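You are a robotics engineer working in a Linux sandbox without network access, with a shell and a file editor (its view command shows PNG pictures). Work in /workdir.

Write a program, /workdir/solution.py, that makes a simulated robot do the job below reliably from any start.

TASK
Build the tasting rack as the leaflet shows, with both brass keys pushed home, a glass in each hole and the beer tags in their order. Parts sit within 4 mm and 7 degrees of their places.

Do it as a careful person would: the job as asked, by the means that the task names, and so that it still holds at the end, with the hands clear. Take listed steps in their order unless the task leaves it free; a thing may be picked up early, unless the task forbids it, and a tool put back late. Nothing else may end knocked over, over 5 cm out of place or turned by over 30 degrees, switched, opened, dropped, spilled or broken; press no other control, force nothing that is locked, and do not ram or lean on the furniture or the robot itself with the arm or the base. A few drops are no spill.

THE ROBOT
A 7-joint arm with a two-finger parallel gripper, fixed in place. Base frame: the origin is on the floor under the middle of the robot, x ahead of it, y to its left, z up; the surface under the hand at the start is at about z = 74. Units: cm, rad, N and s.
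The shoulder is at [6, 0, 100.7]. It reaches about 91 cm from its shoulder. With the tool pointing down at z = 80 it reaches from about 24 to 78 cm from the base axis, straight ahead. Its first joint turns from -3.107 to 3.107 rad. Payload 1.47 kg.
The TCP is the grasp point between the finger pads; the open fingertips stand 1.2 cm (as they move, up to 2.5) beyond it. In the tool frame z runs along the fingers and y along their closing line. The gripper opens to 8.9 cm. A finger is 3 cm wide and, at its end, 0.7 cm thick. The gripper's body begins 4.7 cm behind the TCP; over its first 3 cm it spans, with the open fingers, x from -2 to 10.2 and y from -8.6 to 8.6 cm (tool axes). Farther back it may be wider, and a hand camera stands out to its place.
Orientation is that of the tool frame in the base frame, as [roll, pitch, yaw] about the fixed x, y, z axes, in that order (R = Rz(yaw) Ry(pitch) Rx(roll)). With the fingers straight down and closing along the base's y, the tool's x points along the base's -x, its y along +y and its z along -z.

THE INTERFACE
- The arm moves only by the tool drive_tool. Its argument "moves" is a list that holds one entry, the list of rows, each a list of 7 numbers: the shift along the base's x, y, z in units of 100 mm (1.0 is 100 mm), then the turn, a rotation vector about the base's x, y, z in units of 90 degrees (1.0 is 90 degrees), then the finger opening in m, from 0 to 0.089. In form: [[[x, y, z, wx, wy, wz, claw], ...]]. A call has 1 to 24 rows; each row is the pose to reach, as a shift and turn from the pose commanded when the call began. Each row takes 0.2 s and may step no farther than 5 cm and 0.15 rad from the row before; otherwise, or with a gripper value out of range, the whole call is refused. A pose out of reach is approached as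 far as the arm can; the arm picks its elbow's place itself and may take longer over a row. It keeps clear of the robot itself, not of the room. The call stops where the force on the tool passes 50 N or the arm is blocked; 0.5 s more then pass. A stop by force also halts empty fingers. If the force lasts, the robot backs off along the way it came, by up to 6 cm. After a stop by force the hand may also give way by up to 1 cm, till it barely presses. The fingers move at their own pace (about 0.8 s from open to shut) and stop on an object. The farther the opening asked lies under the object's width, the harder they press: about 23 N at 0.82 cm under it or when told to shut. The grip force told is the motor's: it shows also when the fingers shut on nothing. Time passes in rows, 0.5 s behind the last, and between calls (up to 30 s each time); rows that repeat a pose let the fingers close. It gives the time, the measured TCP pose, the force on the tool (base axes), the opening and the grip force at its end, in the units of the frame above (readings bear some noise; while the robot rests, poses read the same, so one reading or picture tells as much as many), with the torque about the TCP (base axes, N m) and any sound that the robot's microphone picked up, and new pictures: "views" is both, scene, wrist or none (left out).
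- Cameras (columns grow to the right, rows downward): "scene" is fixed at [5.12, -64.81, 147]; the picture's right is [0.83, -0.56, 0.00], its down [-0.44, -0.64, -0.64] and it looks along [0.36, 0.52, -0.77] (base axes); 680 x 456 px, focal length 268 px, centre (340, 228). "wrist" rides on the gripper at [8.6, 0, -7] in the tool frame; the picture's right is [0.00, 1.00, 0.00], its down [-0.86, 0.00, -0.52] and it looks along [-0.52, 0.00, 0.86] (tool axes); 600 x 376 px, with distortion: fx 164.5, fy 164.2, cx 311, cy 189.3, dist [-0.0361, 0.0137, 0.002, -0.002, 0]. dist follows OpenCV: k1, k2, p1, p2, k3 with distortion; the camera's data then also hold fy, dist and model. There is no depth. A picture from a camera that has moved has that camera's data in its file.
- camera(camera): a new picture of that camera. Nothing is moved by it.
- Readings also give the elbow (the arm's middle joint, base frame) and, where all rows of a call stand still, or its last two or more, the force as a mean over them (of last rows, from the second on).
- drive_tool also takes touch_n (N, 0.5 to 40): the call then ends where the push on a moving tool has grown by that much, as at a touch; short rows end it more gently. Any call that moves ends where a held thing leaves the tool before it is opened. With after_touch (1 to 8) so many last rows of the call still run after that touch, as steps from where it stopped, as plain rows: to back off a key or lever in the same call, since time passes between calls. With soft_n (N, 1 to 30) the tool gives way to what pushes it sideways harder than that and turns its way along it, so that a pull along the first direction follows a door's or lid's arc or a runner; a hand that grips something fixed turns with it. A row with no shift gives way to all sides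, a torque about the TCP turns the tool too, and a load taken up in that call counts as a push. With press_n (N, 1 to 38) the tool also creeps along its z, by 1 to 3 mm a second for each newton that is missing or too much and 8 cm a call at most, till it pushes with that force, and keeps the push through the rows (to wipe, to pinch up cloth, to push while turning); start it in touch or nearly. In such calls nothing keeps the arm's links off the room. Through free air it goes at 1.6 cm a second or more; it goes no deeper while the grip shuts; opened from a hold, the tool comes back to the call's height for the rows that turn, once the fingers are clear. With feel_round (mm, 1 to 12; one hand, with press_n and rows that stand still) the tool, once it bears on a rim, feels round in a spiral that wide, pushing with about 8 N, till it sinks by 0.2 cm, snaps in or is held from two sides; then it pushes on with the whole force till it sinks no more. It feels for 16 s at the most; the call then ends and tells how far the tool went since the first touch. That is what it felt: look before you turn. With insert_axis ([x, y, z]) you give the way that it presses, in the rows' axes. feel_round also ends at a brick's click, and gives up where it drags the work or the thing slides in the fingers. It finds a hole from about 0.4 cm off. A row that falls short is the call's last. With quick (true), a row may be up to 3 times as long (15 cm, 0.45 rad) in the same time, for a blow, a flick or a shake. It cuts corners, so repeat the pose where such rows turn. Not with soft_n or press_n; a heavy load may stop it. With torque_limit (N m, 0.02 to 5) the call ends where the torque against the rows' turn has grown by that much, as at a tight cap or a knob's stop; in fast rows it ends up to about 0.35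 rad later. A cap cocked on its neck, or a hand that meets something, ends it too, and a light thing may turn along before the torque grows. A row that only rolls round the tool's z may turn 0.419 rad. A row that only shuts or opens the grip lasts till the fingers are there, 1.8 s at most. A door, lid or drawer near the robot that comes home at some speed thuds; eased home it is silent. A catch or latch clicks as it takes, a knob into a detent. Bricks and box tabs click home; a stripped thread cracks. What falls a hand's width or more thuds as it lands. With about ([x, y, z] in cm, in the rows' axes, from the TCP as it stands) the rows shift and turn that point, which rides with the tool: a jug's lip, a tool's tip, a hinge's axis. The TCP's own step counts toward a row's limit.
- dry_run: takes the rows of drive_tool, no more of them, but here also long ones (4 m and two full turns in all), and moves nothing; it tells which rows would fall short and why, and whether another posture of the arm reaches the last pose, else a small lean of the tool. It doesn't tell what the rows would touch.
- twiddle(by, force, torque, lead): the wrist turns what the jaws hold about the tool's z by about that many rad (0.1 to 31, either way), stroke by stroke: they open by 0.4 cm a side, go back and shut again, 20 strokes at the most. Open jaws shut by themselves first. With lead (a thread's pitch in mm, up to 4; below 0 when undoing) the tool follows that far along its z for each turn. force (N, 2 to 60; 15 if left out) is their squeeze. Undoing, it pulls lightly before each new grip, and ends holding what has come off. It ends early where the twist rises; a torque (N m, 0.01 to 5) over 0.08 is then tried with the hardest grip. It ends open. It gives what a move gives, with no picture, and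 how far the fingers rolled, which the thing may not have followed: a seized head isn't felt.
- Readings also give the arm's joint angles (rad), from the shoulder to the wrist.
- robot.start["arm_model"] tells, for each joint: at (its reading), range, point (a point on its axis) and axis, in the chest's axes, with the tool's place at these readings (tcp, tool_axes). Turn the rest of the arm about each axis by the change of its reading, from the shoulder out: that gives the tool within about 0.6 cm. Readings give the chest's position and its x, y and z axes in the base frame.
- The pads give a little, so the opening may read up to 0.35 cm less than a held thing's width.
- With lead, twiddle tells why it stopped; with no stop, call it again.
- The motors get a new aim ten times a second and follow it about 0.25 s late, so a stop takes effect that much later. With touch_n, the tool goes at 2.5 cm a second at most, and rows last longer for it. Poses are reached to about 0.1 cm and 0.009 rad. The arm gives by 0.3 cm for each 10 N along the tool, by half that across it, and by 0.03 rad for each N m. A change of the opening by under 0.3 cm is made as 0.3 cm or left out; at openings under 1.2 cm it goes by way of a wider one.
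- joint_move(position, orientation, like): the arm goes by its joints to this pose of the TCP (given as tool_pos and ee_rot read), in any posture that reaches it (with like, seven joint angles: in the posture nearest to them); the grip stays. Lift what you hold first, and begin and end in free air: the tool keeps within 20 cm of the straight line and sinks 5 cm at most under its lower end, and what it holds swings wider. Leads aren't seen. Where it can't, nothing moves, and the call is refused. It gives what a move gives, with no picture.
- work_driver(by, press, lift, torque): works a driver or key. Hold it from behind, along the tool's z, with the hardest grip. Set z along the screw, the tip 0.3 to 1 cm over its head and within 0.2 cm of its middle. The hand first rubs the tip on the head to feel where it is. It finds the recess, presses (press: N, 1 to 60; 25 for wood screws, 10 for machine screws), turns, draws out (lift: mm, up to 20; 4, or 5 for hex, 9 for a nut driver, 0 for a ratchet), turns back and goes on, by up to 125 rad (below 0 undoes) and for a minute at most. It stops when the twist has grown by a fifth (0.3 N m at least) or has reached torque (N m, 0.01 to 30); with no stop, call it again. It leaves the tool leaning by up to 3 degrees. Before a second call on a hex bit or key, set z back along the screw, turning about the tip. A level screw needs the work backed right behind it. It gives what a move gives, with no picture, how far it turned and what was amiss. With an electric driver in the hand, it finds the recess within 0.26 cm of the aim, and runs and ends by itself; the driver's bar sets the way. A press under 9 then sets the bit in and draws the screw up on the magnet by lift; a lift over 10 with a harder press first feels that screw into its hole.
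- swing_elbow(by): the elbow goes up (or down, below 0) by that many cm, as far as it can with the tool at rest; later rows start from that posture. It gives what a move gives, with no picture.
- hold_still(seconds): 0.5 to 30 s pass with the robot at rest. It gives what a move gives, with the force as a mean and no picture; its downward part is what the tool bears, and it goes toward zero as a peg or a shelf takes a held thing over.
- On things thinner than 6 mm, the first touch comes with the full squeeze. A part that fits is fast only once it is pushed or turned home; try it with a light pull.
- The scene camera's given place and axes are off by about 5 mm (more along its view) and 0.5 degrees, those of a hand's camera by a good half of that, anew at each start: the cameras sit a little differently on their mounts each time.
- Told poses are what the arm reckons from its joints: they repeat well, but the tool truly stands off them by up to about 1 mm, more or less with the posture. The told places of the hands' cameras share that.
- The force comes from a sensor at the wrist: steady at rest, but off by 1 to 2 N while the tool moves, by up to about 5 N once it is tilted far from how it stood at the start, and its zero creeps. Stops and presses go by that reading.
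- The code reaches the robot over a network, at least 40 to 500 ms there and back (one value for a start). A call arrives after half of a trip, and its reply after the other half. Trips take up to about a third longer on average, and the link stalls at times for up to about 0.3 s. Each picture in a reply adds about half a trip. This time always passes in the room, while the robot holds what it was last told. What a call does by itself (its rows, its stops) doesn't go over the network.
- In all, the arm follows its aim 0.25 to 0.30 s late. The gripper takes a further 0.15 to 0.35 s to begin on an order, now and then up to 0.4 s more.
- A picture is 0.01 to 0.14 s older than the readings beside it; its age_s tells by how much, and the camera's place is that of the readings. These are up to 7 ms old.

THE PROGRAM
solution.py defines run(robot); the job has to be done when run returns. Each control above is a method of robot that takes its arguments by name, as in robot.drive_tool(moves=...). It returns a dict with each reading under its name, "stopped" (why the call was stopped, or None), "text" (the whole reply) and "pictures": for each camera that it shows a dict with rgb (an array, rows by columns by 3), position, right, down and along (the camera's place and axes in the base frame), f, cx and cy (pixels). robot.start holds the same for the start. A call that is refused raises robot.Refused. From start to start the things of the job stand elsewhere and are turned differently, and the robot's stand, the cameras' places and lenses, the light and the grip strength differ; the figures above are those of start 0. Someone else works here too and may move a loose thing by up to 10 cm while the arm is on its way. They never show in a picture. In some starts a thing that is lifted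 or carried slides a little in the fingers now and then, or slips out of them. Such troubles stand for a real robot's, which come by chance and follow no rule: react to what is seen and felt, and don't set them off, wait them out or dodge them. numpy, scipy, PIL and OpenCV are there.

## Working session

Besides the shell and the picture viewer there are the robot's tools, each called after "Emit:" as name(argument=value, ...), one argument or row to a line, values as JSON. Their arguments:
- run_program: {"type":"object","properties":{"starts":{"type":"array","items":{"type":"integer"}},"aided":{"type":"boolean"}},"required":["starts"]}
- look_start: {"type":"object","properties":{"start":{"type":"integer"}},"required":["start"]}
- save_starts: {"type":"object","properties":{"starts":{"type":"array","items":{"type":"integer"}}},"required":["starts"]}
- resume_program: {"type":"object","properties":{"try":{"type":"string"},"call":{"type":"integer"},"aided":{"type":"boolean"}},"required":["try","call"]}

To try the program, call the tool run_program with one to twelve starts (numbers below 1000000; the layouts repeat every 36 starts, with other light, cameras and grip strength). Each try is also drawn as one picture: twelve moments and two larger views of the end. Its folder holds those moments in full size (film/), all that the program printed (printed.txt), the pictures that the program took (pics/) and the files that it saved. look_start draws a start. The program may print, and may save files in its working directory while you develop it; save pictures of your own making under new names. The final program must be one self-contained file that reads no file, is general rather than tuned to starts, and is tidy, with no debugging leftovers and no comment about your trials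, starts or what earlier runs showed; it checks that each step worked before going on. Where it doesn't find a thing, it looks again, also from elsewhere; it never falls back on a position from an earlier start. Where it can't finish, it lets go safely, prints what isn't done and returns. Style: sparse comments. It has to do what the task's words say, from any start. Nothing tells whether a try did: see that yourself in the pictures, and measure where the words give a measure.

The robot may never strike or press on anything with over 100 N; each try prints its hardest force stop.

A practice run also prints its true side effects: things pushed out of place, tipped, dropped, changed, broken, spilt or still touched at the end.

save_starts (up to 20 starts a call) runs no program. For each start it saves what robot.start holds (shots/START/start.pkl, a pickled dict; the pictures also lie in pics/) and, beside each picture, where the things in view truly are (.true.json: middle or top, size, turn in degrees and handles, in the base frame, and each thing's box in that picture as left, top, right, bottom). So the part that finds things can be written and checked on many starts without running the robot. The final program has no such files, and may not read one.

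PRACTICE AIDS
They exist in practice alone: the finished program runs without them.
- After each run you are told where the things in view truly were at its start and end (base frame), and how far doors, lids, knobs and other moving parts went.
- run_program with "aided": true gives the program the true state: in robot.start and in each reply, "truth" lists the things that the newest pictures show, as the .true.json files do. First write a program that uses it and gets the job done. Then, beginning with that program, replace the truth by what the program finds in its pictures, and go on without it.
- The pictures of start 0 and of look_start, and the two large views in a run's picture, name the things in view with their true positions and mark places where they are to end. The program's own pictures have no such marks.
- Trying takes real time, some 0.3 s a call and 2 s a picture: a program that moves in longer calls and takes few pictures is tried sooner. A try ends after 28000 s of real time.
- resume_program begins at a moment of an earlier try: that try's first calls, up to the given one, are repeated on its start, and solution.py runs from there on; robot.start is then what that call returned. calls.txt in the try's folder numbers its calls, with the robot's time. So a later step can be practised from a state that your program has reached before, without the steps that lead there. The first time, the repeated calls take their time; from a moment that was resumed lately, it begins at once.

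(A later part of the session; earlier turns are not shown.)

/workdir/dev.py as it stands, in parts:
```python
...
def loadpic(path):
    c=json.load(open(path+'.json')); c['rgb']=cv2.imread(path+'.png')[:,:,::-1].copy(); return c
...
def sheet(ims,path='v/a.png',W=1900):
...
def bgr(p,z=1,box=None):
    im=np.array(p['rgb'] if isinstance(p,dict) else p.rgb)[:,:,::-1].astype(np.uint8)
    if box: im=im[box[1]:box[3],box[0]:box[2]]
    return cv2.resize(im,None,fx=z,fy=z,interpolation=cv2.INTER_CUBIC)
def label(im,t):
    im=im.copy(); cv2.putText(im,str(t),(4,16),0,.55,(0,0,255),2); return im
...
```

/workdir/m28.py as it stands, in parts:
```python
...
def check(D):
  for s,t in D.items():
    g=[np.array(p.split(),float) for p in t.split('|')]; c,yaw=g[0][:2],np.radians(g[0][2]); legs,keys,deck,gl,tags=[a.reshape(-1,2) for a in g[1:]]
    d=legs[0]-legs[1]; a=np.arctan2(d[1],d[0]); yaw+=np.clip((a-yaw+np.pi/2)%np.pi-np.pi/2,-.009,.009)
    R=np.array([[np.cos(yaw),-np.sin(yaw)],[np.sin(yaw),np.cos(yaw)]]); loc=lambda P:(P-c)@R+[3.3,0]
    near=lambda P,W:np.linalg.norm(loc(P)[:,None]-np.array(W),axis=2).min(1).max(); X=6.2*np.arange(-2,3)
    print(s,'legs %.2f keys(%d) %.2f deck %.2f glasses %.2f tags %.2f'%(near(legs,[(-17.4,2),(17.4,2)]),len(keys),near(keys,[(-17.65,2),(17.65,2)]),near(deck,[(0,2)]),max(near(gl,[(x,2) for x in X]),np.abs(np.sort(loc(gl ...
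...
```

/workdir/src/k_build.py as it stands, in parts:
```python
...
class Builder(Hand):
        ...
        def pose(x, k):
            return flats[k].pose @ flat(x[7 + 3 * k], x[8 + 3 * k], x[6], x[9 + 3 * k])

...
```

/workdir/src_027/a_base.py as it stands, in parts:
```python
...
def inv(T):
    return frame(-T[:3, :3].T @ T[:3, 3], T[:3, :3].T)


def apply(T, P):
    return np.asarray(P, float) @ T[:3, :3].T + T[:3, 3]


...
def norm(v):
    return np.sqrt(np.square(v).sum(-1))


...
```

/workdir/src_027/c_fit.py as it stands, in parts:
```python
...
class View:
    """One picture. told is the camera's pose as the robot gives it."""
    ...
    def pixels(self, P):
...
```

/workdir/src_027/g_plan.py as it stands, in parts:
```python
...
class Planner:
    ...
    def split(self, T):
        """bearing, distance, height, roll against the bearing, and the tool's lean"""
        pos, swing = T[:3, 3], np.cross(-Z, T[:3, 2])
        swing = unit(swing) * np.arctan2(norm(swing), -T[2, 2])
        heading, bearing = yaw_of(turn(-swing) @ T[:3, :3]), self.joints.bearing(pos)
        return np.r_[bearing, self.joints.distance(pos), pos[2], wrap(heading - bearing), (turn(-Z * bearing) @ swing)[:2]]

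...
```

Emit:
run_program(
  starts=[1012,1013,1014,1015,1016,1017,1018,1019,1020,1021,1022,1023],
  aided=false,
)

```text
start 1012: the program ran to its end; ended at 674 s after 312 calls; force stops 0; side effects: none; picture: runs/029_start1012/film.png
truly, at the start (base frame, cm): flight paddle middle [56.3, 34.6, 75.1], turned -41.0 degrees; rack leg middle [25.5, 58.4, 78.9], turned -41.0 degrees; brass key middle [43.4, 16.4, 74.9], turned -111.0 degrees; rack leg middle [32.0, 66.0, 78.9], turned -41.0 degrees; brass key middle [55.4, 1.1, 74.9], turned 7.0 degrees; glass deck middle [43.4, 26.0, 74.6], turned -45.0 degrees; flight glass middle [70.0, -2.4, 78.8], turned 118.0 degrees; pilsner tag middle [36.8, 60.8, 76.6], turned -41.0 degrees; flight glass middle [86.5, -0.3, 78.8], turned 80.0 degrees; wheat tag middle [28.5, 51.2, 76.6], turned -41.0 degrees; flight glass middle [65.8, 4.9, 78.8], turned 132.0 degrees; pale ale tag middle [39.5, 64.0, 76.6], turned -41.0 degrees; flight glass middle [86.4, 21.3, 78.8], turned 79.0 degrees; amber tag middle [31.3, 54.4, 76.6], turned -41.0 degrees; flight glass middle [75.5, 11.2, 78.8], turned 78.0 degrees; stout tag middle [34.0, 57.6, 76.6], turned -41.0 degrees
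truly, at the end (base frame, cm): flight paddle middle [56.3, 34.6, 75.0], turned -41.0 degrees; rack leg middle [68.3, 26.9, 79.4], turned -41.0 degrees; brass key middle [68.5, 26.7, 82.1], turned -42.0 degrees; rack leg middle [42.2, 49.8, 79.4], turned -41.0 degrees; brass key middle [42.0, 50.0, 82.0], turned 139.0 degrees; glass deck middle [55.3, 38.4, 80.5], turned 139.0 degrees; flight glass middle [55.4, 38.4, 80.9], turned 106.0 degrees; pilsner tag middle [41.7, 41.8, 77.0], turned -41.0 degrees; flight glass middle [50.7, 42.5, 80.9], turned 53.0 degrees; wheat tag middle [46.3, 37.7, 77.0], turned -42.0 degrees; flight glass middle [60.0, 34.2, 80.9], turned 106.0 degrees; pale ale tag middle [51.0, 33.5, 77.0], turned -41.0 degrees; flight glass middle [45.9, 46.6, 80.9], turned 67.0 degrees; amber tag middle [55.6, 29.4, 77.0], turned -41.0 degrees; flight glass middle [64.6, 30.1, 80.9], turned -143.0 degrees; stout tag middle [60.2, 25.4, 77.0], turned -41.0 degrees
Trouble: the glass slipped out of the fingers

start 1013: the program ran to its end; ended at 641 s after 297 calls; force stops 0; side effects: none; picture: runs/029_start1013/film.png
truly, at the start (base frame, cm): flight paddle middle [44.7, 38.6, 75.1], turned -44.0 degrees; rack leg middle [10.0, 68.6, 78.9], turned -41.0 degrees; brass key middle [59.3, 43.0, 74.9], turned 123.0 degrees; rack leg middle [16.6, 76.1, 78.9], turned -41.0 degrees; brass key middle [60.0, 5.2, 74.9], turned -36.0 degrees; glass deck middle [27.6, 35.7, 74.6], turned -40.0 degrees; flight glass middle [52.1, 10.5, 78.8], turned -63.0 degrees; pilsner tag middle [21.3, 70.9, 76.6], turned -41.0 degrees; flight glass middle [75.1, 32.4, 78.8], turned -80.0 degrees; wheat tag middle [13.0, 61.4,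 76.6], turned -41.0 degrees; flight glass middle [64.5, 10.9, 78.8], turned 129.0 degrees; pale ale tag middle [24.1, 74.0, 76.6], turned -41.0 degrees; flight glass middle [44.7, 5.0, 78.8], turned 0.0 degrees; amber tag middle [15.8, 64.6, 76.6], turned -41.0 degrees; flight glass middle [68.2, 22.2, 78.8], turned 82.0 degrees; stout tag middle [18.6, 67.7, 76.6], turned -41.0 degrees
truly, at the end (base frame, cm): flight paddle middle [44.7, 38.6, 75.0], turned -44.0 degrees; rack leg middle [56.2, 30.2, 79.4], turned -44.0 degrees; brass key middle [56.4, 30.1, 82.0], turned -44.0 degrees; rack leg middle [31.2, 54.5, 79.4], turned -44.0 degrees; brass key middle [31.0, 54.7, 82.0], turned 136.0 degrees; glass deck middle [43.8, 42.3, 80.5], turned 136.0 degrees; flight glass middle [48.3, 38.0, 80.9], turned -107.0 degrees; pilsner tag middle [30.4, 46.4, 77.0], turned -45.0 degrees; flight glass middle [34.9, 51.0, 80.9], turned -4.0 degrees; wheat tag middle [34.8, 42.1, 77.0], turned -44.0 degrees; flight glass middle [43.7, 42.3, 80.9], turned -125.0 degrees; pale ale tag middle [39.3, 37.7, 77.0], turned -44.0 degrees; flight glass middle [52.6, 33.8, 80.9], turned -29.0 degrees; amber tag middle [43.7, 33.4, 77.0], turned -45.0 degrees; flight glass middle [39.3, 46.6, 80.9], turned -172.0 degrees; stout tag middle [48.1, 29.1, 77.0], turned -44.0 degrees

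start 1014: the program ran to its end; ended at 593 s after 283 calls; force stops 0; side effects: none; picture: runs/029_start1014/film.png
truly, at the start (base frame, cm): flight paddle middle [53.6, 33.4, 75.1], turned -39.0 degrees; rack leg middle [20.7, 56.1, 78.9], turned -32.0 degrees; brass key middle [79.0, 6.0, 74.9], turned -86.0 degrees; rack leg middle [26.1, 64.6, 78.9], turned -32.0 degrees; brass key middle [71.7, 9.0, 74.9], turned 141.0 degrees; glass deck middle [44.1, 15.8, 74.6], turned -31.0 degrees; flight glass middle [65.7, -0.4, 78.8], turned -82.0 degrees; pilsner tag middle [31.6, 60.1, 76.6], turned -32.0 degrees; flight glass middle [72.5, -5.8, 78.8], turned -60.0 degrees; wheat tag middle [24.8, 49.5, 76.6], turned -32.0 degrees; flight glass middle [88.1, 0.6, 78.8], turned 156.0 degrees; pale ale tag middle [33.8, 63.7, 76.6], turned -32.0 degrees; flight glass middle [67.0, -16.3, 78.8], turned 161.0 degrees; amber tag middle [27.0, 53.0, 76.6], turned -32.0 degrees; flight glass middle [82.1, -11.1, 78.8], turned 159.0 degrees; stout tag middle [29.3, 56.6, 76.6], turned -32.0 degrees
truly, at the end (base frame, cm): flight paddle middle [53.6, 33.4, 75.0], turned -39.0 degrees; rack leg middle [65.8, 26.0, 79.4], turned -39.0 degrees; brass key middle [66.0, 25.8, 82.0], turned -39.0 degrees; rack leg middle [38.9, 48.1, 79.4], turned -39.0 degrees; brass key middle [38.7, 48.2, 82.0], turned 141.0 degrees; glass deck middle [52.4, 37.0, 80.5], turned 141.0 degrees; flight glass middle [62.1, 29.1, 80.9], turned -107.0 degrees; pilsner tag middle [38.7, 40.0, 77.0], turned -39.0 degrees; flight glass middle [52.5, 37.1, 80.9], turned -85.0 degrees; wheat tag middle [43.5, 36.1, 77.0], turned -39.0 degrees; flight glass middle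 [42.9, 45.0, 80.9], turned 162.0 degrees; pale ale tag middle [48.3, 32.1, 77.0], turned -39.0 degrees; flight glass middle [57.2, 33.1, 80.9], turned 152.0 degrees; amber tag middle [53.0, 28.1, 77.0], turned -39.0 degrees; flight glass middle [47.7, 41.0, 80.9], turned 149.0 degrees; stout tag middle [57.9, 24.2, 77.0], turned -39.0 degrees

start 1015: the program ran to its end; ended at 547 s after 266 calls; force stops 0; side effects: none; picture: runs/029_start1015/film.png
truly, at the start (base frame, cm): flight paddle middle [53.3, -16.4, 75.1], turned -90.0 degrees; rack leg middle [40.0, 26.3, 78.9], turned -87.0 degrees; brass key middle [28.1, -61.9, 74.9], turned -11.0 degrees; rack leg middle [50.0, 26.7, 78.9], turned -87.0 degrees; brass key middle [43.2, -16.4, 74.9], turned 29.0 degrees; glass deck middle [27.3, -11.1, 74.6], turned 79.0 degrees; flight glass middle [39.7, -48.6, 78.8], turned 106.0 degrees; pilsner tag middle [49.5, 19.7, 76.6], turned -87.0 degrees; flight glass middle [27.3, -38.6, 78.8], turned -165.0 degrees; wheat tag middle [36.9, 19.1, 76.6], turned -87.0 degrees; flight glass middle [42.9, -59.7, 78.8], turned 117.0 degrees; pale ale tag middle [53.7, 19.9, 76.6], turned -87.0 degrees; flight glass middle [51.2, -48.9, 78.8], turned -92.0 degrees; amber tag middle [41.1, 19.3, 76.6], turned -87.0 degrees; flight glass middle [74.8, -41.8, 78.8], turned 164.0 degrees; stout tag middle [45.3, 19.5, 76.6], turned -87.0 degrees
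truly, at the end (base frame, cm): flight paddle middle [53.3, -16.4, 75.0], turned -90.0 degrees; rack leg middle [55.3, -30.5, 79.4], turned -90.0 degrees; brass key middle [55.4, 4.5, 82.0], turned 90.0 degrees; rack leg middle [55.3, 4.3, 79.4], turned -90.0 degrees; brass key middle [55.3, -30.7, 82.0], turned -90.0 degrees; glass deck middle [55.3, -13.2, 80.5], turned -90.0 degrees; flight glass middle [55.3, -19.3, 80.9], turned 90.0 degrees; pilsner tag middle [48.9, -0.7, 77.0], turned -90.0 degrees; flight glass middle [55.3, -25.5, 80.9], turned -180.0 degrees; wheat tag middle [48.9, -6.9, 77.0], turned -90.0 degrees; flight glass middle [55.4, -7.0, 80.9], turned 102.0 degrees; pale ale tag middle [49.0, -13.1, 77.0], turned -90.0 degrees; flight glass middle [55.4, -13.2, 80.9], turned -122.0 degrees; amber tag middle [49.0, -19.3, 77.0], turned -90.0 degrees; flight glass middle [55.4, -0.8, 80.9], turned 119.0 degrees; stout tag middle [48.9, -25.5, 77.0], turned -90.0 degrees

start 1016: the program ran to its end; ended at 595 s after 296 calls; force stops 0; side effects: none; picture: runs/029_start1016/film.png
truly, at the start (base frame, cm): flight paddle middle [53.6, -7.2, 75.1], turned -91.0 degrees; rack leg middle [49.1, 32.4, 78.9], turned -75.0 degrees; brass key middle [53.3, -55.9, 74.9], turned 82.0 degrees; rack leg middle [58.8, 35.1, 78.9], turned -75.0 degrees; brass key middle [66.5, -17.8, 74.9], turned 0.0 degrees; glass deck middle [36.0, 9.7, 74.6], turned -84.0 degrees; flight glass middle [40.2, -36.7, 78.8], turned 108.0 degrees; pilsner tag middle [59.9, 28.1, 76.6], turned -75.0 degrees; flight glass middle [33.2, -46.9, 78.8], turned 155.0 degrees; wheat tag middle [47.7, 24.8, 76.6], turned -75.0 degrees; flight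 glass middle [30.4, -25.7, 78.8], turned -146.0 degrees; pale ale tag middle [63.9, 29.2, 76.6], turned -75.0 degrees; flight glass middle [40.1, -27.7, 78.8], turned 27.0 degrees; amber tag middle [51.8, 25.9, 76.6], turned -75.0 degrees; flight glass middle [58.7, -36.4, 78.8], turned 35.0 degrees; stout tag middle [55.8, 27.0, 76.6], turned -75.0 degrees
truly, at the end (base frame, cm): flight paddle middle [53.6, -7.2, 75.0], turned -91.0 degrees; rack leg middle [55.5, -21.3, 79.4], turned -91.0 degrees; brass key middle [55.4, -21.6, 82.0], turned -91.0 degrees; rack leg middle [56.0, 13.5, 79.4], turned -91.0 degrees; brass key middle [56.0, 13.7, 82.0], turned 89.0 degrees; glass deck middle [55.8, -3.9, 80.5], turned 89.0 degrees; flight glass middle [55.7, -4.0, 80.9], turned 77.0 degrees; pilsner tag middle [49.5, 8.6, 77.0], turned -91.0 degrees; flight glass middle [55.9, 2.3, 80.9], turned -71.0 degrees; wheat tag middle [49.4, 2.4, 77.0], turned -91.0 degrees; flight glass middle [55.6, -16.4, 80.9], turned -177.0 degrees; pale ale tag middle [49.3, -3.9, 77.0], turned -91.0 degrees; flight glass middle [55.7, -10.2, 80.9], turned -3.0 degrees; amber tag middle [49.2, -10.0, 77.0], turned -91.0 degrees; flight glass middle [55.9, 8.5, 80.9], turned 124.0 degrees; stout tag middle [49.1, -16.3, 77.0], turned -90.0 degrees
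Trouble: the deck slipped out of the fingers

start 1017: the program ran to its end; ended at 568 s after 294 calls; force stops 0; side effects: none; picture: runs/029_start1017/film.png
truly, at the start (base frame, cm): flight paddle middle [50.8, 35.9, 75.1], turned -43.0 degrees; rack leg middle [15.5, 60.4, 78.9], turned -43.0 degrees; brass key middle [39.7, 30.4, 74.9], turned -175.0 degrees; rack leg middle [22.3, 67.7, 78.9], turned -43.0 degrees; brass key middle [68.7, 32.5, 74.9], turned 126.0 degrees; glass deck middle [21.8, 32.6, 74.6], turned -37.0 degrees; flight glass middle [57.1, -2.7, 78.8], turned -45.0 degrees; pilsner tag middle [26.9, 62.3, 76.6], turned -43.0 degrees; flight glass middle [73.6, 12.1, 78.8], turned -92.0 degrees; wheat tag middle [18.3, 53.1, 76.6], turned -43.0 degrees; flight glass middle [73.5, -7.3, 78.8], turned 45.0 degrees; pale ale tag middle [29.8, 65.4, 76.6], turned -43.0 degrees; flight glass middle [58.8, 7.0, 78.8], turned 121.0 degrees; amber tag middle [21.1, 56.2, 76.6], turned -43.0 degrees; flight glass middle [66.4, 1.6, 78.8], turned 126.0 degrees; stout tag middle [24.0, 59.3, 76.6], turned -43.0 degrees
truly, at the end (base frame, cm): flight paddle middle [50.8, 35.9, 75.0], turned -43.0 degrees; rack leg middle [62.5, 27.8, 79.4], turned -43.0 degrees; brass key middle [36.9, 51.6, 82.0], turned 137.0 degrees; rack leg middle [37.0, 51.4, 79.4], turned -43.0 degrees; brass key middle [62.7, 27.7, 82.0], turned -43.0 degrees; glass deck middle [49.8, 39.6, 80.5], turned 137.0 degrees; flight glass middle [58.9, 31.2, 80.9], turned -73.0 degrees; pilsner tag middle [36.3, 43.4, 77.0], turned -43.0 degrees; flight glass middle [40.7, 48.2, 80.9], turned 2.0 degrees; wheat tag middle [40.9, 39.2, 77.0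], turned -43.0 degrees; flight glass middle [45.2, 44.0, 80.9], turned 167.0 degrees; pale ale tag middle [45.4, 34.9, 77.0], turned -43.0 degrees; flight glass middle [54.4, 35.4, 80.9], turned 78.0 degrees; amber tag middle [49.9, 30.7, 77.0], turned -43.0 degrees; flight glass middle [49.9, 39.6, 80.9], turned 106.0 degrees; stout tag middle [54.5, 26.5, 77.0], turned -43.0 degrees
Trouble: the key was not gripped properly

start 1018: the program ran to its end; ended at 510 s after 255 calls; force stops 0; side effects: none; picture: runs/029_start1018/film.png
truly, at the start (base frame, cm): flight paddle middle [47.5, 30.6, 75.1], turned -42.0 degrees; rack leg middle [15.0, 61.4, 78.9], turned -61.0 degrees; brass key middle [69.2, 10.2, 74.9], turned -82.0 degrees; rack leg middle [23.7, 66.2, 78.9], turned -61.0 degrees; brass key middle [33.9, 15.8, 74.9], turned 4.0 degrees; glass deck middle [35.7, 25.1, 74.6], turned -44.0 degrees; flight glass middle [54.1, 3.0, 78.8], turned -156.0 degrees; pilsner tag middle [26.4, 59.6, 76.6], turned -61.0 degrees; flight glass middle [59.5, -9.5, 78.8], turned -62.0 degrees; wheat tag middle [15.3, 53.6, 76.6], turned -61.0 degrees; flight glass middle [76.8, 16.1, 78.8], turned 38.0 degrees; pale ale tag middle [30.1, 61.6, 76.6], turned -61.0 degrees; flight glass middle [85.9, 22.5, 78.8], turned 68.0 degrees; amber tag middle [19.0, 55.6, 76.6], turned -61.0 degrees; flight glass middle [75.6, 2.3, 78.8], turned -95.0 degrees; stout tag middle [22.7, 57.6, 76.6], turned -61.0 degrees
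truly, at the end (base frame, cm): flight paddle middle [47.5, 30.6, 75.0], turned -42.0 degrees; rack leg middle [59.3, 22.7, 79.4], turned -42.0 degrees; brass key middle [33.2, 46.0, 82.0], turned 138.0 degrees; rack leg middle [33.4, 45.8, 79.4], turned -42.0 degrees; brass key middle [59.5, 22.5, 82.0], turned -42.0 degrees; glass deck middle [46.4, 34.2, 80.5], turned 138.0 degrees; flight glass middle [55.7, 26.0, 80.9], turned 177.0 degrees; pilsner tag middle [32.8, 37.7, 77.0], turned -42.0 degrees; flight glass middle [51.1, 30.1, 80.9], turned -74.0 degrees; wheat tag middle [37.5, 33.6, 77.0], turned -42.0 degrees; flight glass middle [41.9, 38.5, 80.9], turned -11.0 degrees; pale ale tag middle [42.1, 29.5, 77.0], turned -42.0 degrees; flight glass middle [37.2, 42.6, 80.9], turned 56.0 degrees; amber tag middle [46.8, 25.4, 77.0], turned -42.0 degrees; flight glass middle [46.3, 34.2, 80.9], turned -126.0 degrees; stout tag middle [51.4, 21.2, 77.0], turned -42.0 degrees

start 1019: the program ran to its end; ended at 599 s after 279 calls; force stops 0; side effects: none; picture: runs/029_start1019/film.png
truly, at the start (base frame, cm): flight paddle middle [47.8, -0.5, 75.1], turned -89.0 degrees; rack leg middle [48.6, 41.5, 78.9], turned -109.0 degrees; brass key middle [33.7, -26.7, 74.9], turned 116.0 degrees; rack leg middle [58.1, 38.2, 78.9], turned -109.0 degrees; brass key middle [33.1, -32.0, 74.9], turned 158.0 degrees; glass deck middle [33.9, 1.1, 74.6], turned 87.0 degrees; flight glass middle [30.6, -40.8, 78.8], turned -122.0 degrees; pilsner tag middle [55.0, 31.9, 76.6], turned -109.0 degrees; flight glass middle [51.2, -42.7, 78.8], turned 113.0 degrees; wheat tag middle [43.1, 36.0, 76.6], turned -109.0 degrees; flight glass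 middle [65.4, -30.5, 78.8], turned -143.0 degrees; pale ale tag middle [59.0, 30.5, 76.6], turned -109.0 degrees; flight glass middle [39.4, -41.2, 78.8], turned 13.0 degrees; amber tag middle [47.1, 34.6, 76.6], turned -109.0 degrees; flight glass middle [40.9, -31.4, 78.8], turned -134.0 degrees; stout tag middle [51.1, 33.2, 76.6], turned -109.0 degrees
truly, at the end (base frame, cm): flight paddle middle [47.8, -0.5, 75.0], turned -89.0 degrees; rack leg middle [50.0, -14.6, 79.4], turned -89.0 degrees; brass key middle [49.7, 20.4, 82.0], turned 91.0 degrees; rack leg middle [49.6, 20.2, 79.4], turned -89.0 degrees; brass key middle [50.0, -14.9, 82.0], turned -89.0 degrees; glass deck middle [49.8, 2.7, 80.5], turned -89.0 degrees; flight glass middle [49.8, -3.5, 80.9], turned -136.0 degrees; pilsner tag middle [43.3, 15.1, 77.0], turned -89.0 degrees; flight glass middle [49.8, 9.0, 80.9], turned -126.0 degrees; wheat tag middle [43.3, 8.9, 77.0], turned -89.0 degrees; flight glass middle [49.6, 15.2, 80.9], turned -53.0 degrees; pale ale tag middle [43.4, 2.7, 77.0], turned -89.0 degrees; flight glass middle [49.8, 2.8, 80.9], turned 133.0 degrees; amber tag middle [43.5, -3.5, 77.0], turned -90.0 degrees; flight glass middle [49.9, -9.7, 80.9], turned -163.0 degrees; stout tag middle [43.5, -9.7, 77.0], turned -89.0 degrees

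start 1020: the program ran to its end; ended at 776 s after 345 calls; force stops 0; side effects: none; picture: runs/029_start1020/film.png
truly, at the start (base frame, cm): flight paddle middle [55.7, -6.0, 75.1], turned -88.0 degrees; rack leg middle [34.2, 31.2, 78.9], turned -61.0 degrees; brass key middle [74.7, -26.2, 74.9], turned -178.0 degrees; rack leg middle [43.0, 36.1, 78.9], turned -61.0 degrees; brass key middle [62.4, -34.4, 74.9], turned 52.0 degrees; glass deck middle [33.7, -6.9, 74.6], turned -90.0 degrees; flight glass middle [55.4, -52.2, 78.8], turned -3.0 degrees; pilsner tag middle [45.7, 29.6, 76.6], turned -61.0 degrees; flight glass middle [52.1, -35.3, 78.8], turned -11.0 degrees; wheat tag middle [34.7, 23.4, 76.6], turned -61.0 degrees; flight glass middle [31.0, -32.5, 78.8], turned 20.0 degrees; pale ale tag middle [49.4, 31.7, 76.6], turned -61.0 degrees; flight glass middle [35.0, -43.6, 78.8], turned 63.0 degrees; amber tag middle [38.4, 25.5, 76.6], turned -61.0 degrees; flight glass middle [74.2, -34.4, 78.8], turned 152.0 degrees; stout tag middle [42.0, 27.6, 76.6], turned -61.0 degrees
truly, at the end (base frame, cm): flight paddle middle [55.7, -6.0, 75.0], turned -88.0 degrees; rack leg middle [58.2, -20.0, 79.4], turned -88.0 degrees; brass key middle [58.2, -20.3, 82.0], turned -88.0 degrees; rack leg middle [57.1, 14.7, 79.4], turned -88.0 degrees; brass key middle [57.0, 15.0, 82.1], turned 92.0 degrees; glass deck middle [57.6, -2.6, 80.5], turned 92.0 degrees; flight glass middle [57.4, 3.5, 80.9], turned 122.0 degrees; pilsner tag middle [50.9, 9.6, 77.0], turned -88.0 degrees; flight glass middle [57.7, -2.7, 80.9], turned -55.0 degrees; wheat tag middle [51.1, 3.3, 77.0], turned -88.0 degrees; flight glass middle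 [58.1, -15.0, 80.9], turned -4.0 degrees; pale ale tag middle [51.3, -2.8, 77.0], turned -88.0 degrees; flight glass middle [57.9, -8.9, 80.9], turned 59.0 degrees; amber tag middle [51.5, -9.0, 77.0], turned 92.0 degrees; flight glass middle [57.3, 9.8, 80.9], turned -116.0 degrees; stout tag middle [51.6, -15.2, 77.0], turned -88.0 degrees
Trouble: the key is no longer where it was
Trouble: the amber tag slipped out of the fingers
Trouble: the glass slipped out of the fingers

start 1021: the program ran to its end; ended at 481 s after 253 calls; force stops 0; side effects: none; picture: runs/029_start1021/film.png
truly, at the start (base frame, cm): flight paddle middle [45.9, -18.6, 75.1], turned -90.0 degrees; rack leg middle [40.1, 22.4, 78.9], turned -71.0 degrees; brass key middle [25.9, -31.2, 74.9], turned 165.0 degrees; rack leg middle [49.5, 25.6, 78.9], turned -71.0 degrees; brass key middle [56.8, -45.8, 74.9], turned 124.0 degrees; glass deck middle [33.6, -12.8, 74.6], turned -90.0 degrees; flight glass middle [49.5, -64.2, 78.8], turned 26.0 degrees; pilsner tag middle [51.1, 18.7, 76.6], turned -71.0 degrees; flight glass middle [33.6, -39.6, 78.8], turned -130.0 degrees; wheat tag middle [39.1, 14.6, 76.6], turned -71.0 degrees; flight glass middle [31.4, -50.8, 78.8], turned -117.0 degrees; pale ale tag middle [55.0, 20.1, 76.6], turned -71.0 degrees; flight glass middle [46.6, -49.2, 78.8], turned -1.0 degrees; amber tag middle [43.1, 16.0, 76.6], turned -71.0 degrees; flight glass middle [73.6, -45.3, 78.8], turned -149.0 degrees; stout tag middle [47.1, 17.4, 76.6], turned -71.0 degrees
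truly, at the end (base frame, cm): flight paddle middle [45.9, -18.6, 75.0], turned -90.0 degrees; rack leg middle [47.8, -32.7, 79.4], turned -90.0 degrees; brass key middle [47.7, -33.0, 82.0], turned -90.0 degrees; rack leg middle [48.1, 2.1, 79.4], turned -90.0 degrees; brass key middle [48.1, 2.3, 82.0], turned 90.0 degrees; glass deck middle [47.9, -15.3, 80.5], turned 90.0 degrees; flight glass middle [48.1, -9.2, 80.9], turned 11.0 degrees; pilsner tag middle [41.7, -2.9, 77.0], turned -90.0 degrees; flight glass middle [47.9, -27.6, 80.9], turned -146.0 degrees; wheat tag middle [41.6, -9.1, 77.0], turned -91.0 degrees; flight glass middle [47.9, -21.4, 80.9], turned -132.0 degrees; pale ale tag middle [41.6, -15.3, 77.0], turned -91.0 degrees; flight glass middle [48.0, -15.2, 80.9], turned -31.0 degrees; amber tag middle [41.5, -21.5, 77.0], turned -90.0 degrees; flight glass middle [48.1, -3.0, 80.9], turned -180.0 degrees; stout tag middle [41.4, -27.7, 77.0], turned -91.0 degrees

start 1022: the program ran to its end; ended at 522 s after 253 calls; force stops 0; side effects: none; picture: runs/029_start1022/film.png
truly, at the start (base frame, cm): flight paddle middle [50.9, -15.6, 75.1], turned -89.0 degrees; rack leg middle [53.4, 22.5, 78.9], turned -69.0 degrees; brass key middle [28.2, -31.0, 74.9], turned -148.0 degrees; rack leg middle [62.8, 26.1, 78.9], turned -69.0 degrees; brass key middle [41.2, -41.3, 74.9], turned 25.0 degrees; glass deck middle [38.4, -15.7, 74.6], turned 85.0 degrees; flight glass middle [38.1, -48.6, 78.8], turned 131.0 degrees; pilsner tag middle [64.5, 19.3, 76.6], turned -69.0 degrees; flight glass middle [46.3, -68.0, 78.8], turned -167.0 degrees; wheat tag middle [52.7, 14.8, 76.6], turned -69.0 degrees; flight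 glass middle [77.6, -45.7, 78.8], turned -116.0 degrees; pale ale tag middle [68.4, 20.7, 76.6], turned -69.0 degrees; flight glass middle [53.3, -47.5, 78.8], turned 74.0 degrees; amber tag middle [56.7, 16.3, 76.6], turned -69.0 degrees; flight glass middle [62.0, -39.1, 78.8], turned -95.0 degrees; stout tag middle [60.6, 17.8, 76.6], turned -69.0 degrees
truly, at the end (base frame, cm): flight paddle middle [50.9, -15.6, 75.0], turned -89.0 degrees; rack leg middle [53.1, -29.7, 79.4], turned -89.0 degrees; brass key middle [53.2, -30.0, 82.0], turned -89.0 degrees; rack leg middle [52.8, 5.1, 79.4], turned -89.0 degrees; brass key middle [52.8, 5.3, 82.0], turned 91.0 degrees; glass deck middle [52.9, -12.3, 80.5], turned -89.0 degrees; flight glass middle [53.1, -24.6, 80.9], turned 117.0 degrees; pilsner tag middle [46.4, 0.0, 77.0], turned -89.0 degrees; flight glass middle [52.9, -6.0, 80.9], turned 179.0 degrees; wheat tag middle [46.5, -6.2, 77.0], turned -89.0 degrees; flight glass middle [52.8, 0.2, 80.9], turned -146.0 degrees; pale ale tag middle [46.5, -12.3, 77.0], turned -89.0 degrees; flight glass middle [53.0, -18.5, 80.9], turned 45.0 degrees; amber tag middle [46.5, -18.5, 77.0], turned -89.0 degrees; flight glass middle [52.9, -12.2, 80.9], turned -139.0 degrees; stout tag middle [46.6, -24.7, 77.0], turned -89.0 degrees

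start 1023: the program ran to its end; ended at 554 s after 300 calls; force stops 0; side effects: none; picture: runs/029_start1023/film.png
truly, at the start (base frame, cm): flight paddle middle [53.7, 38.1, 75.1], turned -46.0 degrees; rack leg middle [14.1, 51.0, 78.9], turned -39.0 degrees; brass key middle [81.6, 29.7, 74.9], turned -19.0 degrees; rack leg middle [20.4, 58.7, 78.9], turned -39.0 degrees; brass key middle [63.7, 4.1, 74.9], turned 140.0 degrees; glass deck middle [43.9, 27.0, 74.6], turned -50.0 degrees; flight glass middle [69.7, 8.1, 78.8], turned -154.0 degrees; pilsner tag middle [25.4, 53.7, 76.6], turned -39.0 degrees; flight glass middle [79.1, -2.3, 78.8], turned 15.0 degrees; wheat tag middle [17.4, 43.9, 76.6], turned -39.0 degrees; flight glass middle [42.3, 13.0, 78.8], turned 93.0 degrees; pale ale tag middle [28.0, 56.9, 76.6], turned -39.0 degrees; flight glass middle [76.3, 13.2, 78.8], turned 140.0 degrees; amber tag middle [20.1, 47.2, 76.6], turned -39.0 degrees; flight glass middle [78.5, 35.9, 78.8], turned -52.0 degrees; stout tag middle [22.7, 50.4, 76.6], turned -39.0 degrees
truly, at the end (base frame, cm): flight paddle middle [53.7, 38.1, 75.0], turned -46.0 degrees; rack leg middle [65.0, 29.5, 79.4], turned -46.0 degrees; brass key middle [65.2, 29.3, 82.0], turned -46.0 degrees; rack leg middle [40.6, 54.4, 79.4], turned -46.0 degrees; brass key middle [40.5, 54.6, 82.0], turned 134.0 degrees; glass deck middle [52.8, 42.0, 80.5], turned 134.0 degrees; flight glass middle [57.1, 37.5, 80.9], turned 176.0 degrees; pilsner tag middle [39.5, 46.3, 77.0], turned -45.0 degrees; flight glass middle [48.4, 46.4, 80.9], turned 135.0 degrees; wheat tag middle [43.9, 41.9, 77.0], turned -45.0 degrees; flight glass middle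 [61.4, 33.1, 80.9], turned 47.0 degrees; pale ale tag middle [48.2, 37.4, 77.0], turned -45.0 degrees; flight glass middle [52.8, 41.9, 80.9], turned 94.0 degrees; amber tag middle [52.6, 33.0, 77.0], turned -46.0 degrees; flight glass middle [44.1, 50.8, 80.9], turned 7.0 degrees; stout tag middle [56.9, 28.6, 77.0], turned -45.0 degrees
```

```bash
cd /workdir; cat > m29.py <<'E'
from m28 import check
check({1012:"56.3 34.6 -41|68.3 26.9 42.2 49.8|68.5 26.7 42.0 50.0|55.3 38.4|55.4 38.4 50.7 42.5 60.0 34.2 45.9 46.6 64.6 30.1|41.7 41.8 46.3 37.7 51.0 33.5 55.6 29.4 60.2 25.4",
1013:"44.7 38.6 -44|56.2 30.2 31.2 54.5|56.4 30.1 31.0 54.7|43.8 42.3|48.3 38.0 34.9 51.0 43.7 42.3 52.6 33.8 39.3 46.6|30.4 46.4 34.8 42.1 39.3 37.7 43.7 33.4 48.1 29.1",
1014:"53.6 33.4 -39|65.8 26.0 38.9 48.1|66.0 25.8 38.7 48.2|52.4 37.0|62.1 29.1 52.5 37.1 42.9 45.0 57.2 33.1 47.7 41.0|38.7 40.0 43.5 36.1 48.3 32.1 53.0 28.1 57.9 24.2",
1015:"53.3 -16.4 -90|55.3 -30.5 55.3 4.3|55.4 4.5 55.3 -30.7|55.3 -13.2|55.3 -19.3 55.3 -25.5 55.4 -7.0 55.4 -13.2 55.4 -0.8|48.9 -0.7 48.9 -6.9 49.0 -13.1 49.0 -19.3 48.9 -25.5",
1016:"53.6 -7.2 -91|55.5 -21.3 56.0 13.5|55.4 -21.6 56.0 13.7|55.8 -3.9|55.7 -4.0 55.9 2.3 55.6 -16.4 55.7 -10.2 55.9 8.5|49.5 8.6 49.4 2.4 49.3 -3.9 49.2 -10.0 49.1 -16.3",
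1017:"50.8 35.9 -43|62.5 27.8 37.0 51.4|36.9 51.6 62.7 27.7|49.8 39.6|58.9 31.2 40.7 48.2 45.2 44.0 54.4 35.4 49.9 39.6|36.3 43.4 40.9 39.2 45.4 34.9 49.9 30.7 54.5 26.5",
1018:"47.5 30.6 -42|59.3 22.7 33.4 45.8|33.2 46.0 59.5 22.5|46.4 34.2|55.7 26.0 51.1 30.1 41.9 38.5 37.2 42.6 46.3 34.2|32.8 37.7 37.5 33.6 42.1 29.5 46.8 25.4 51.4 21.2",
1019:"47.8 -0.5 -89|50.0 -14.6 49.6 20.2|49.7 20.4 50.0 -14.9|49.8 2.7|49.8 -3.5 49.8 9.0 49.6 15.2 49.8 2.8 49.9 -9.7|43.3 15.1 43.3 8.9 43.4 2.7 43.5 -3.5 43.5 -9.7",
1020:"55.7 -6.0 -88|58.2 -20.0 57.1 14.7|58.2 -20.3 57.0 15.0|57.6 -2.6|57.4 3.5 57.7 -2.7 58.1 -15.0 57.9 -8.9 57.3 9.8|50.9 9.6 51.1 3.3 51.3 -2.8 51.5 -9.0 51.6 -15.2",
1021:"45.9 -18.6 -90|47.8 -32.7 48.1 2.1|47.7 -33.0 48.1 2.3|47.9 -15.3|48.1 -9.2 47.9 -27.6 47.9 -21.4 48.0 -15.2 48.1 -3.0|41.7 -2.9 41.6 -9.1 41.6 -15.3 41.5 -21.5 41.4 -27.7",
1022:"50.9 -15.6 -89|53.1 -29.7 52.8 5.1|53.2 -30.0 52.8 5.3|52.9 -12.3|53.1 -24.6 52.9 -6.0 52.8 0.2 53.0 -18.5 52.9 -12.2|46.4 0.0 46.5 -6.2 46.5 -12.3 46.5 -18.5 46.6 -24.7",
1023:"53.7 38.1 -46|65.0 29.5 40.6 54.4|65.2 29.3 40.5 54.6|52.8 42.0|57.1 37.5 48.4 46.4 61.4 33.1 52.8 41.9 44.1 50.8|39.5 46.3 43.9 41.9 48.2 37.4 52.6 33.0 56.9 28.6"})
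E
python3 m29.py; cat > q45.py <<'E'
exec(open('/workdir/dev.py').read())
def near(run_name,pt,rng,n,half=(45,32),z=5,score=None):
    files=sorted(glob.glob(f'runs/{run_name}/pics/*_wrist.png'),key=lambda f:int(os.path.basename(f).split('_')[0])); out=[]
    for k,f in enumerate(files):
        if not rng[0]<=k/len(files)<=rng[1]: continue
        p=loadpic(f[:-4]); v=View(p,3); P=apply(inv(v.pose),[pt]); u=v.pixels(P)
        if P[0,2]>0.5*norm(P[0]) and (u>half).all() and (u<np.array([600,376])-half).all():
            u=u[0].astype(int); out.append((score(v) if score else norm(P[0]),k,label(bgr(p,z,(u[0]-half[0],u[1]-half[1],u[0]+half[0],u[1]+half[1])),run_name[4:]+' '+os.path.basename(f)[:3])))
    return [im for _,_,im in sorted(sorted(out,key=lambda c:c[0])[:n],key=lambda c:c[1])]
pt=np.array([51.5,-9,77.5])
a=near('029_start1020',pt,(0.6,1),4,score=lambda v:(v.pose[0,3]-pt[0])/norm(v.pose[:3,3]-pt)**2)
b=near('029_start1017',np.array([68.7,32.5,74.9]),(0.1,0.45),4)+near('029_start1017',np.array([39.7,30.4,74.9]),(0.1,0.45),4)
sheet(a+b,'v/b.png')
E
OMP_NUM_THREADS=1 python3 q45.py; sed -n 1,3p runs/029_start1017/calls.txt | cut -c1-200
```

```text
1012 legs 0.15 keys(2) 0.15 deck 0.20 glasses 0.29 tags 0.18
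1013 legs 0.06 keys(2) 0.10 deck 0.08 glasses 0.13 tags 0.06
1014 legs 0.04 keys(2) 0.06 deck 0.09 glasses 0.21 tags 0.08
1015 legs 0.00 keys(2) 0.11 deck 0.10 glasses 0.14 tags 0.10
1016 legs 0.11 keys(2) 0.10 deck 0.16 glasses 0.17 tags 0.08
1017 legs 0.04 keys(2) 0.12 deck 0.06 glasses 0.18 tags 0.10
1018 legs 0.07 keys(2) 0.06 deck 0.09 glasses 0.18 tags 0.09
1019 legs 0.04 keys(2) 0.16 deck 0.13 glasses 0.13 tags 0.09
1020 legs 0.08 keys(2) 0.05 deck 0.04 glasses 0.13 tags 0.11
1021 legs 0.03 keys(2) 0.08 deck 0.03 glasses 0.14 tags 0.08
1022 legs 0.08 keys(2) 0.19 deck 0.03 glasses 0.15 tags 0.10
1023 legs 0.12 keys(2) 0.14 deck 0.14 glasses 0.14 tags 0.10
1 3.0 s joint_move
2 3.1 s camera
3 6.5 s drive_tool
```

View /workdir/v/b.png

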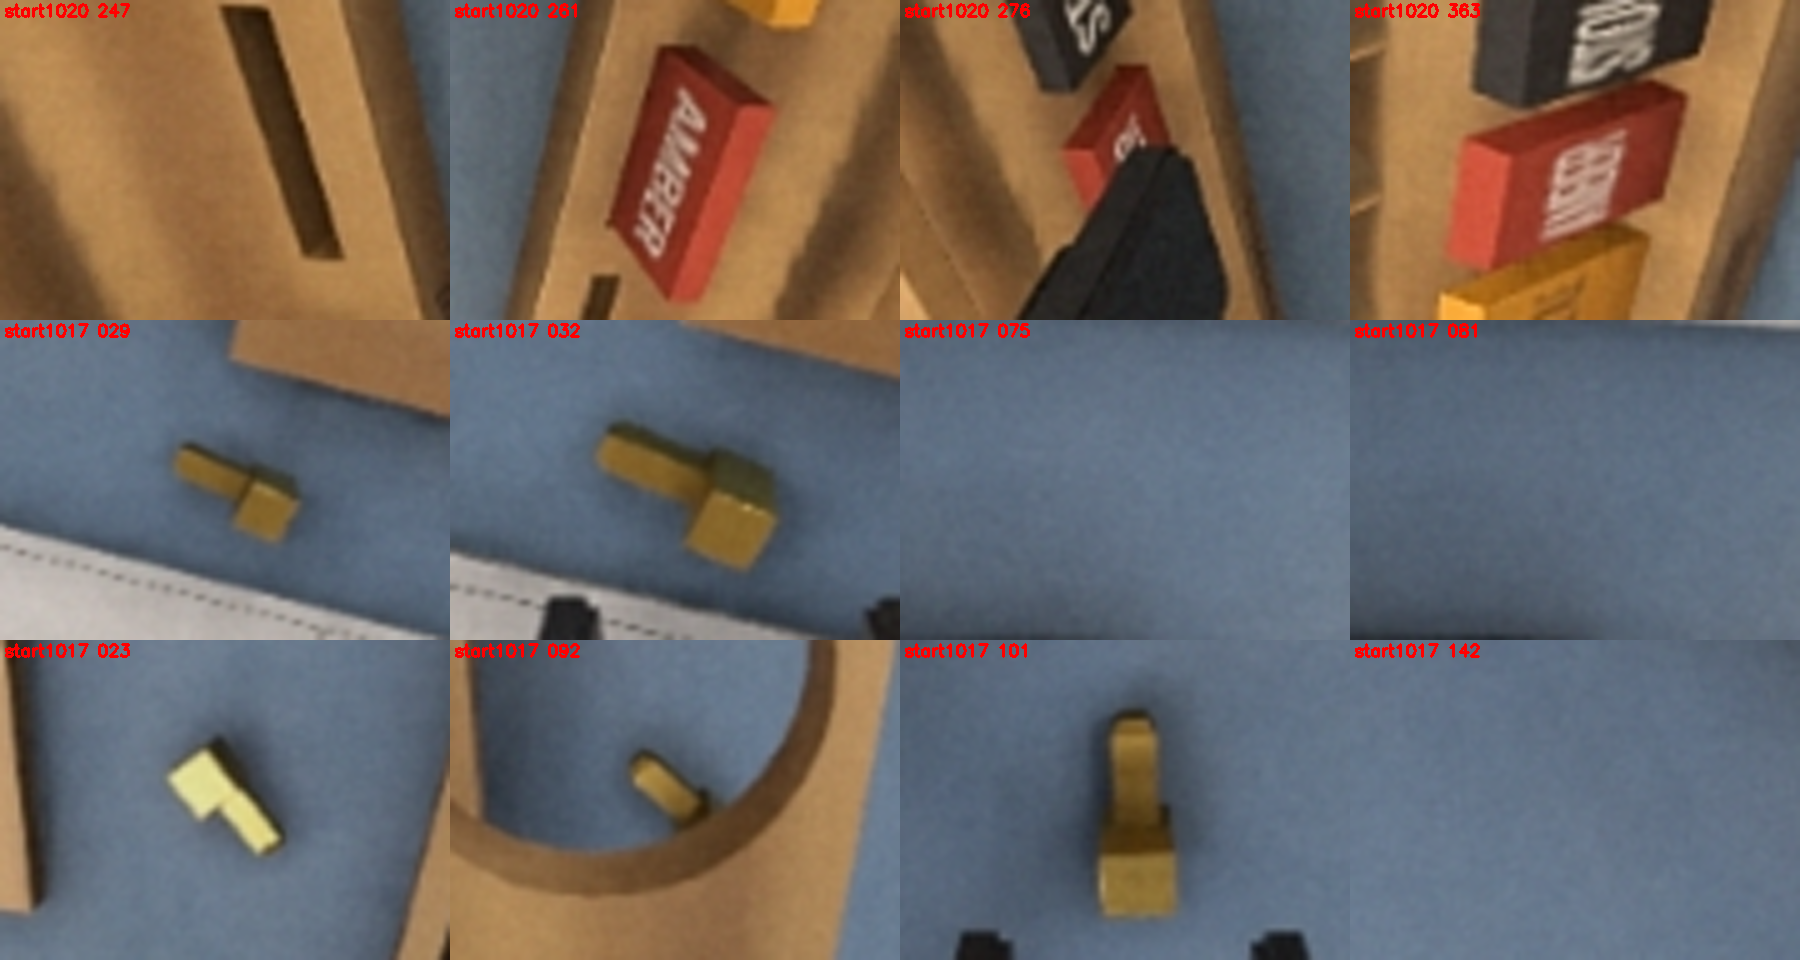

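```bash
cd /workdir && sed -n 20,62p runs/029_start1017/calls.txt | tr '\n' ';' | cut -c1-1400; cat > q46.py <<'E'
exec(open('/workdir/dev.py').read())
files=sorted(glob.glob('runs/029_start1017/pics/*_wrist.png'),key=lambda f:int(os.path.basename(f).split('_')[0]))
ims=[label(bgr(loadpic(f[:-4]),1),os.path.basename(f)[:3]) for f in files if 29<=int(os.path.basename(f)[:3])<=72]
sheet(ims[:12],'v/b.png')
E
OMP_NUM_THREADS=1 python3 q46.py
```

```text
20 54.8 s drive_tool;21 58.2 s drive_tool;22 58.3 s camera;23 62.9 s drive_tool;24 63.0 s camera;25 64.0 s drive_tool;26 66.2 s drive_tool;27 67.6 s drive_tool;28 69.5 s drive_tool;29 75.0 s drive_tool;30 75.0 s camera;31 75.9 s drive_tool;32 79.8 s drive_tool;33 81.1 s drive_tool;34 82.3 s drive_tool;35 82.4 s camera;36 88.2 s drive_tool;37 90.2 s drive_tool;38 90.3 s camera;39 91.6 s drive_tool;40 93.8 s drive_tool;41 95.2 s drive_tool;42 97.0 s drive_tool;43 99.9 s drive_tool;44 100.0 s camera;45 101.2 s drive_tool;46 105.1 s drive_tool;47 106.5 s drive_tool;48 107.7 s drive_tool;49 107.7 s camera;50 110.8 s drive_tool;51 110.9 s camera;52 112.1 s drive_tool;53 114.5 s drive_tool;54 115.9 s drive_tool;55 117.8 s drive_tool;56 123.4 s drive_tool;57 124.6 s drive_tool;58 124.6 s camera;59 125.8 s drive_tool;60 129.8 s drive_tool;61 130.9 s drive_tool;62 132.1 s drive_tool;
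```

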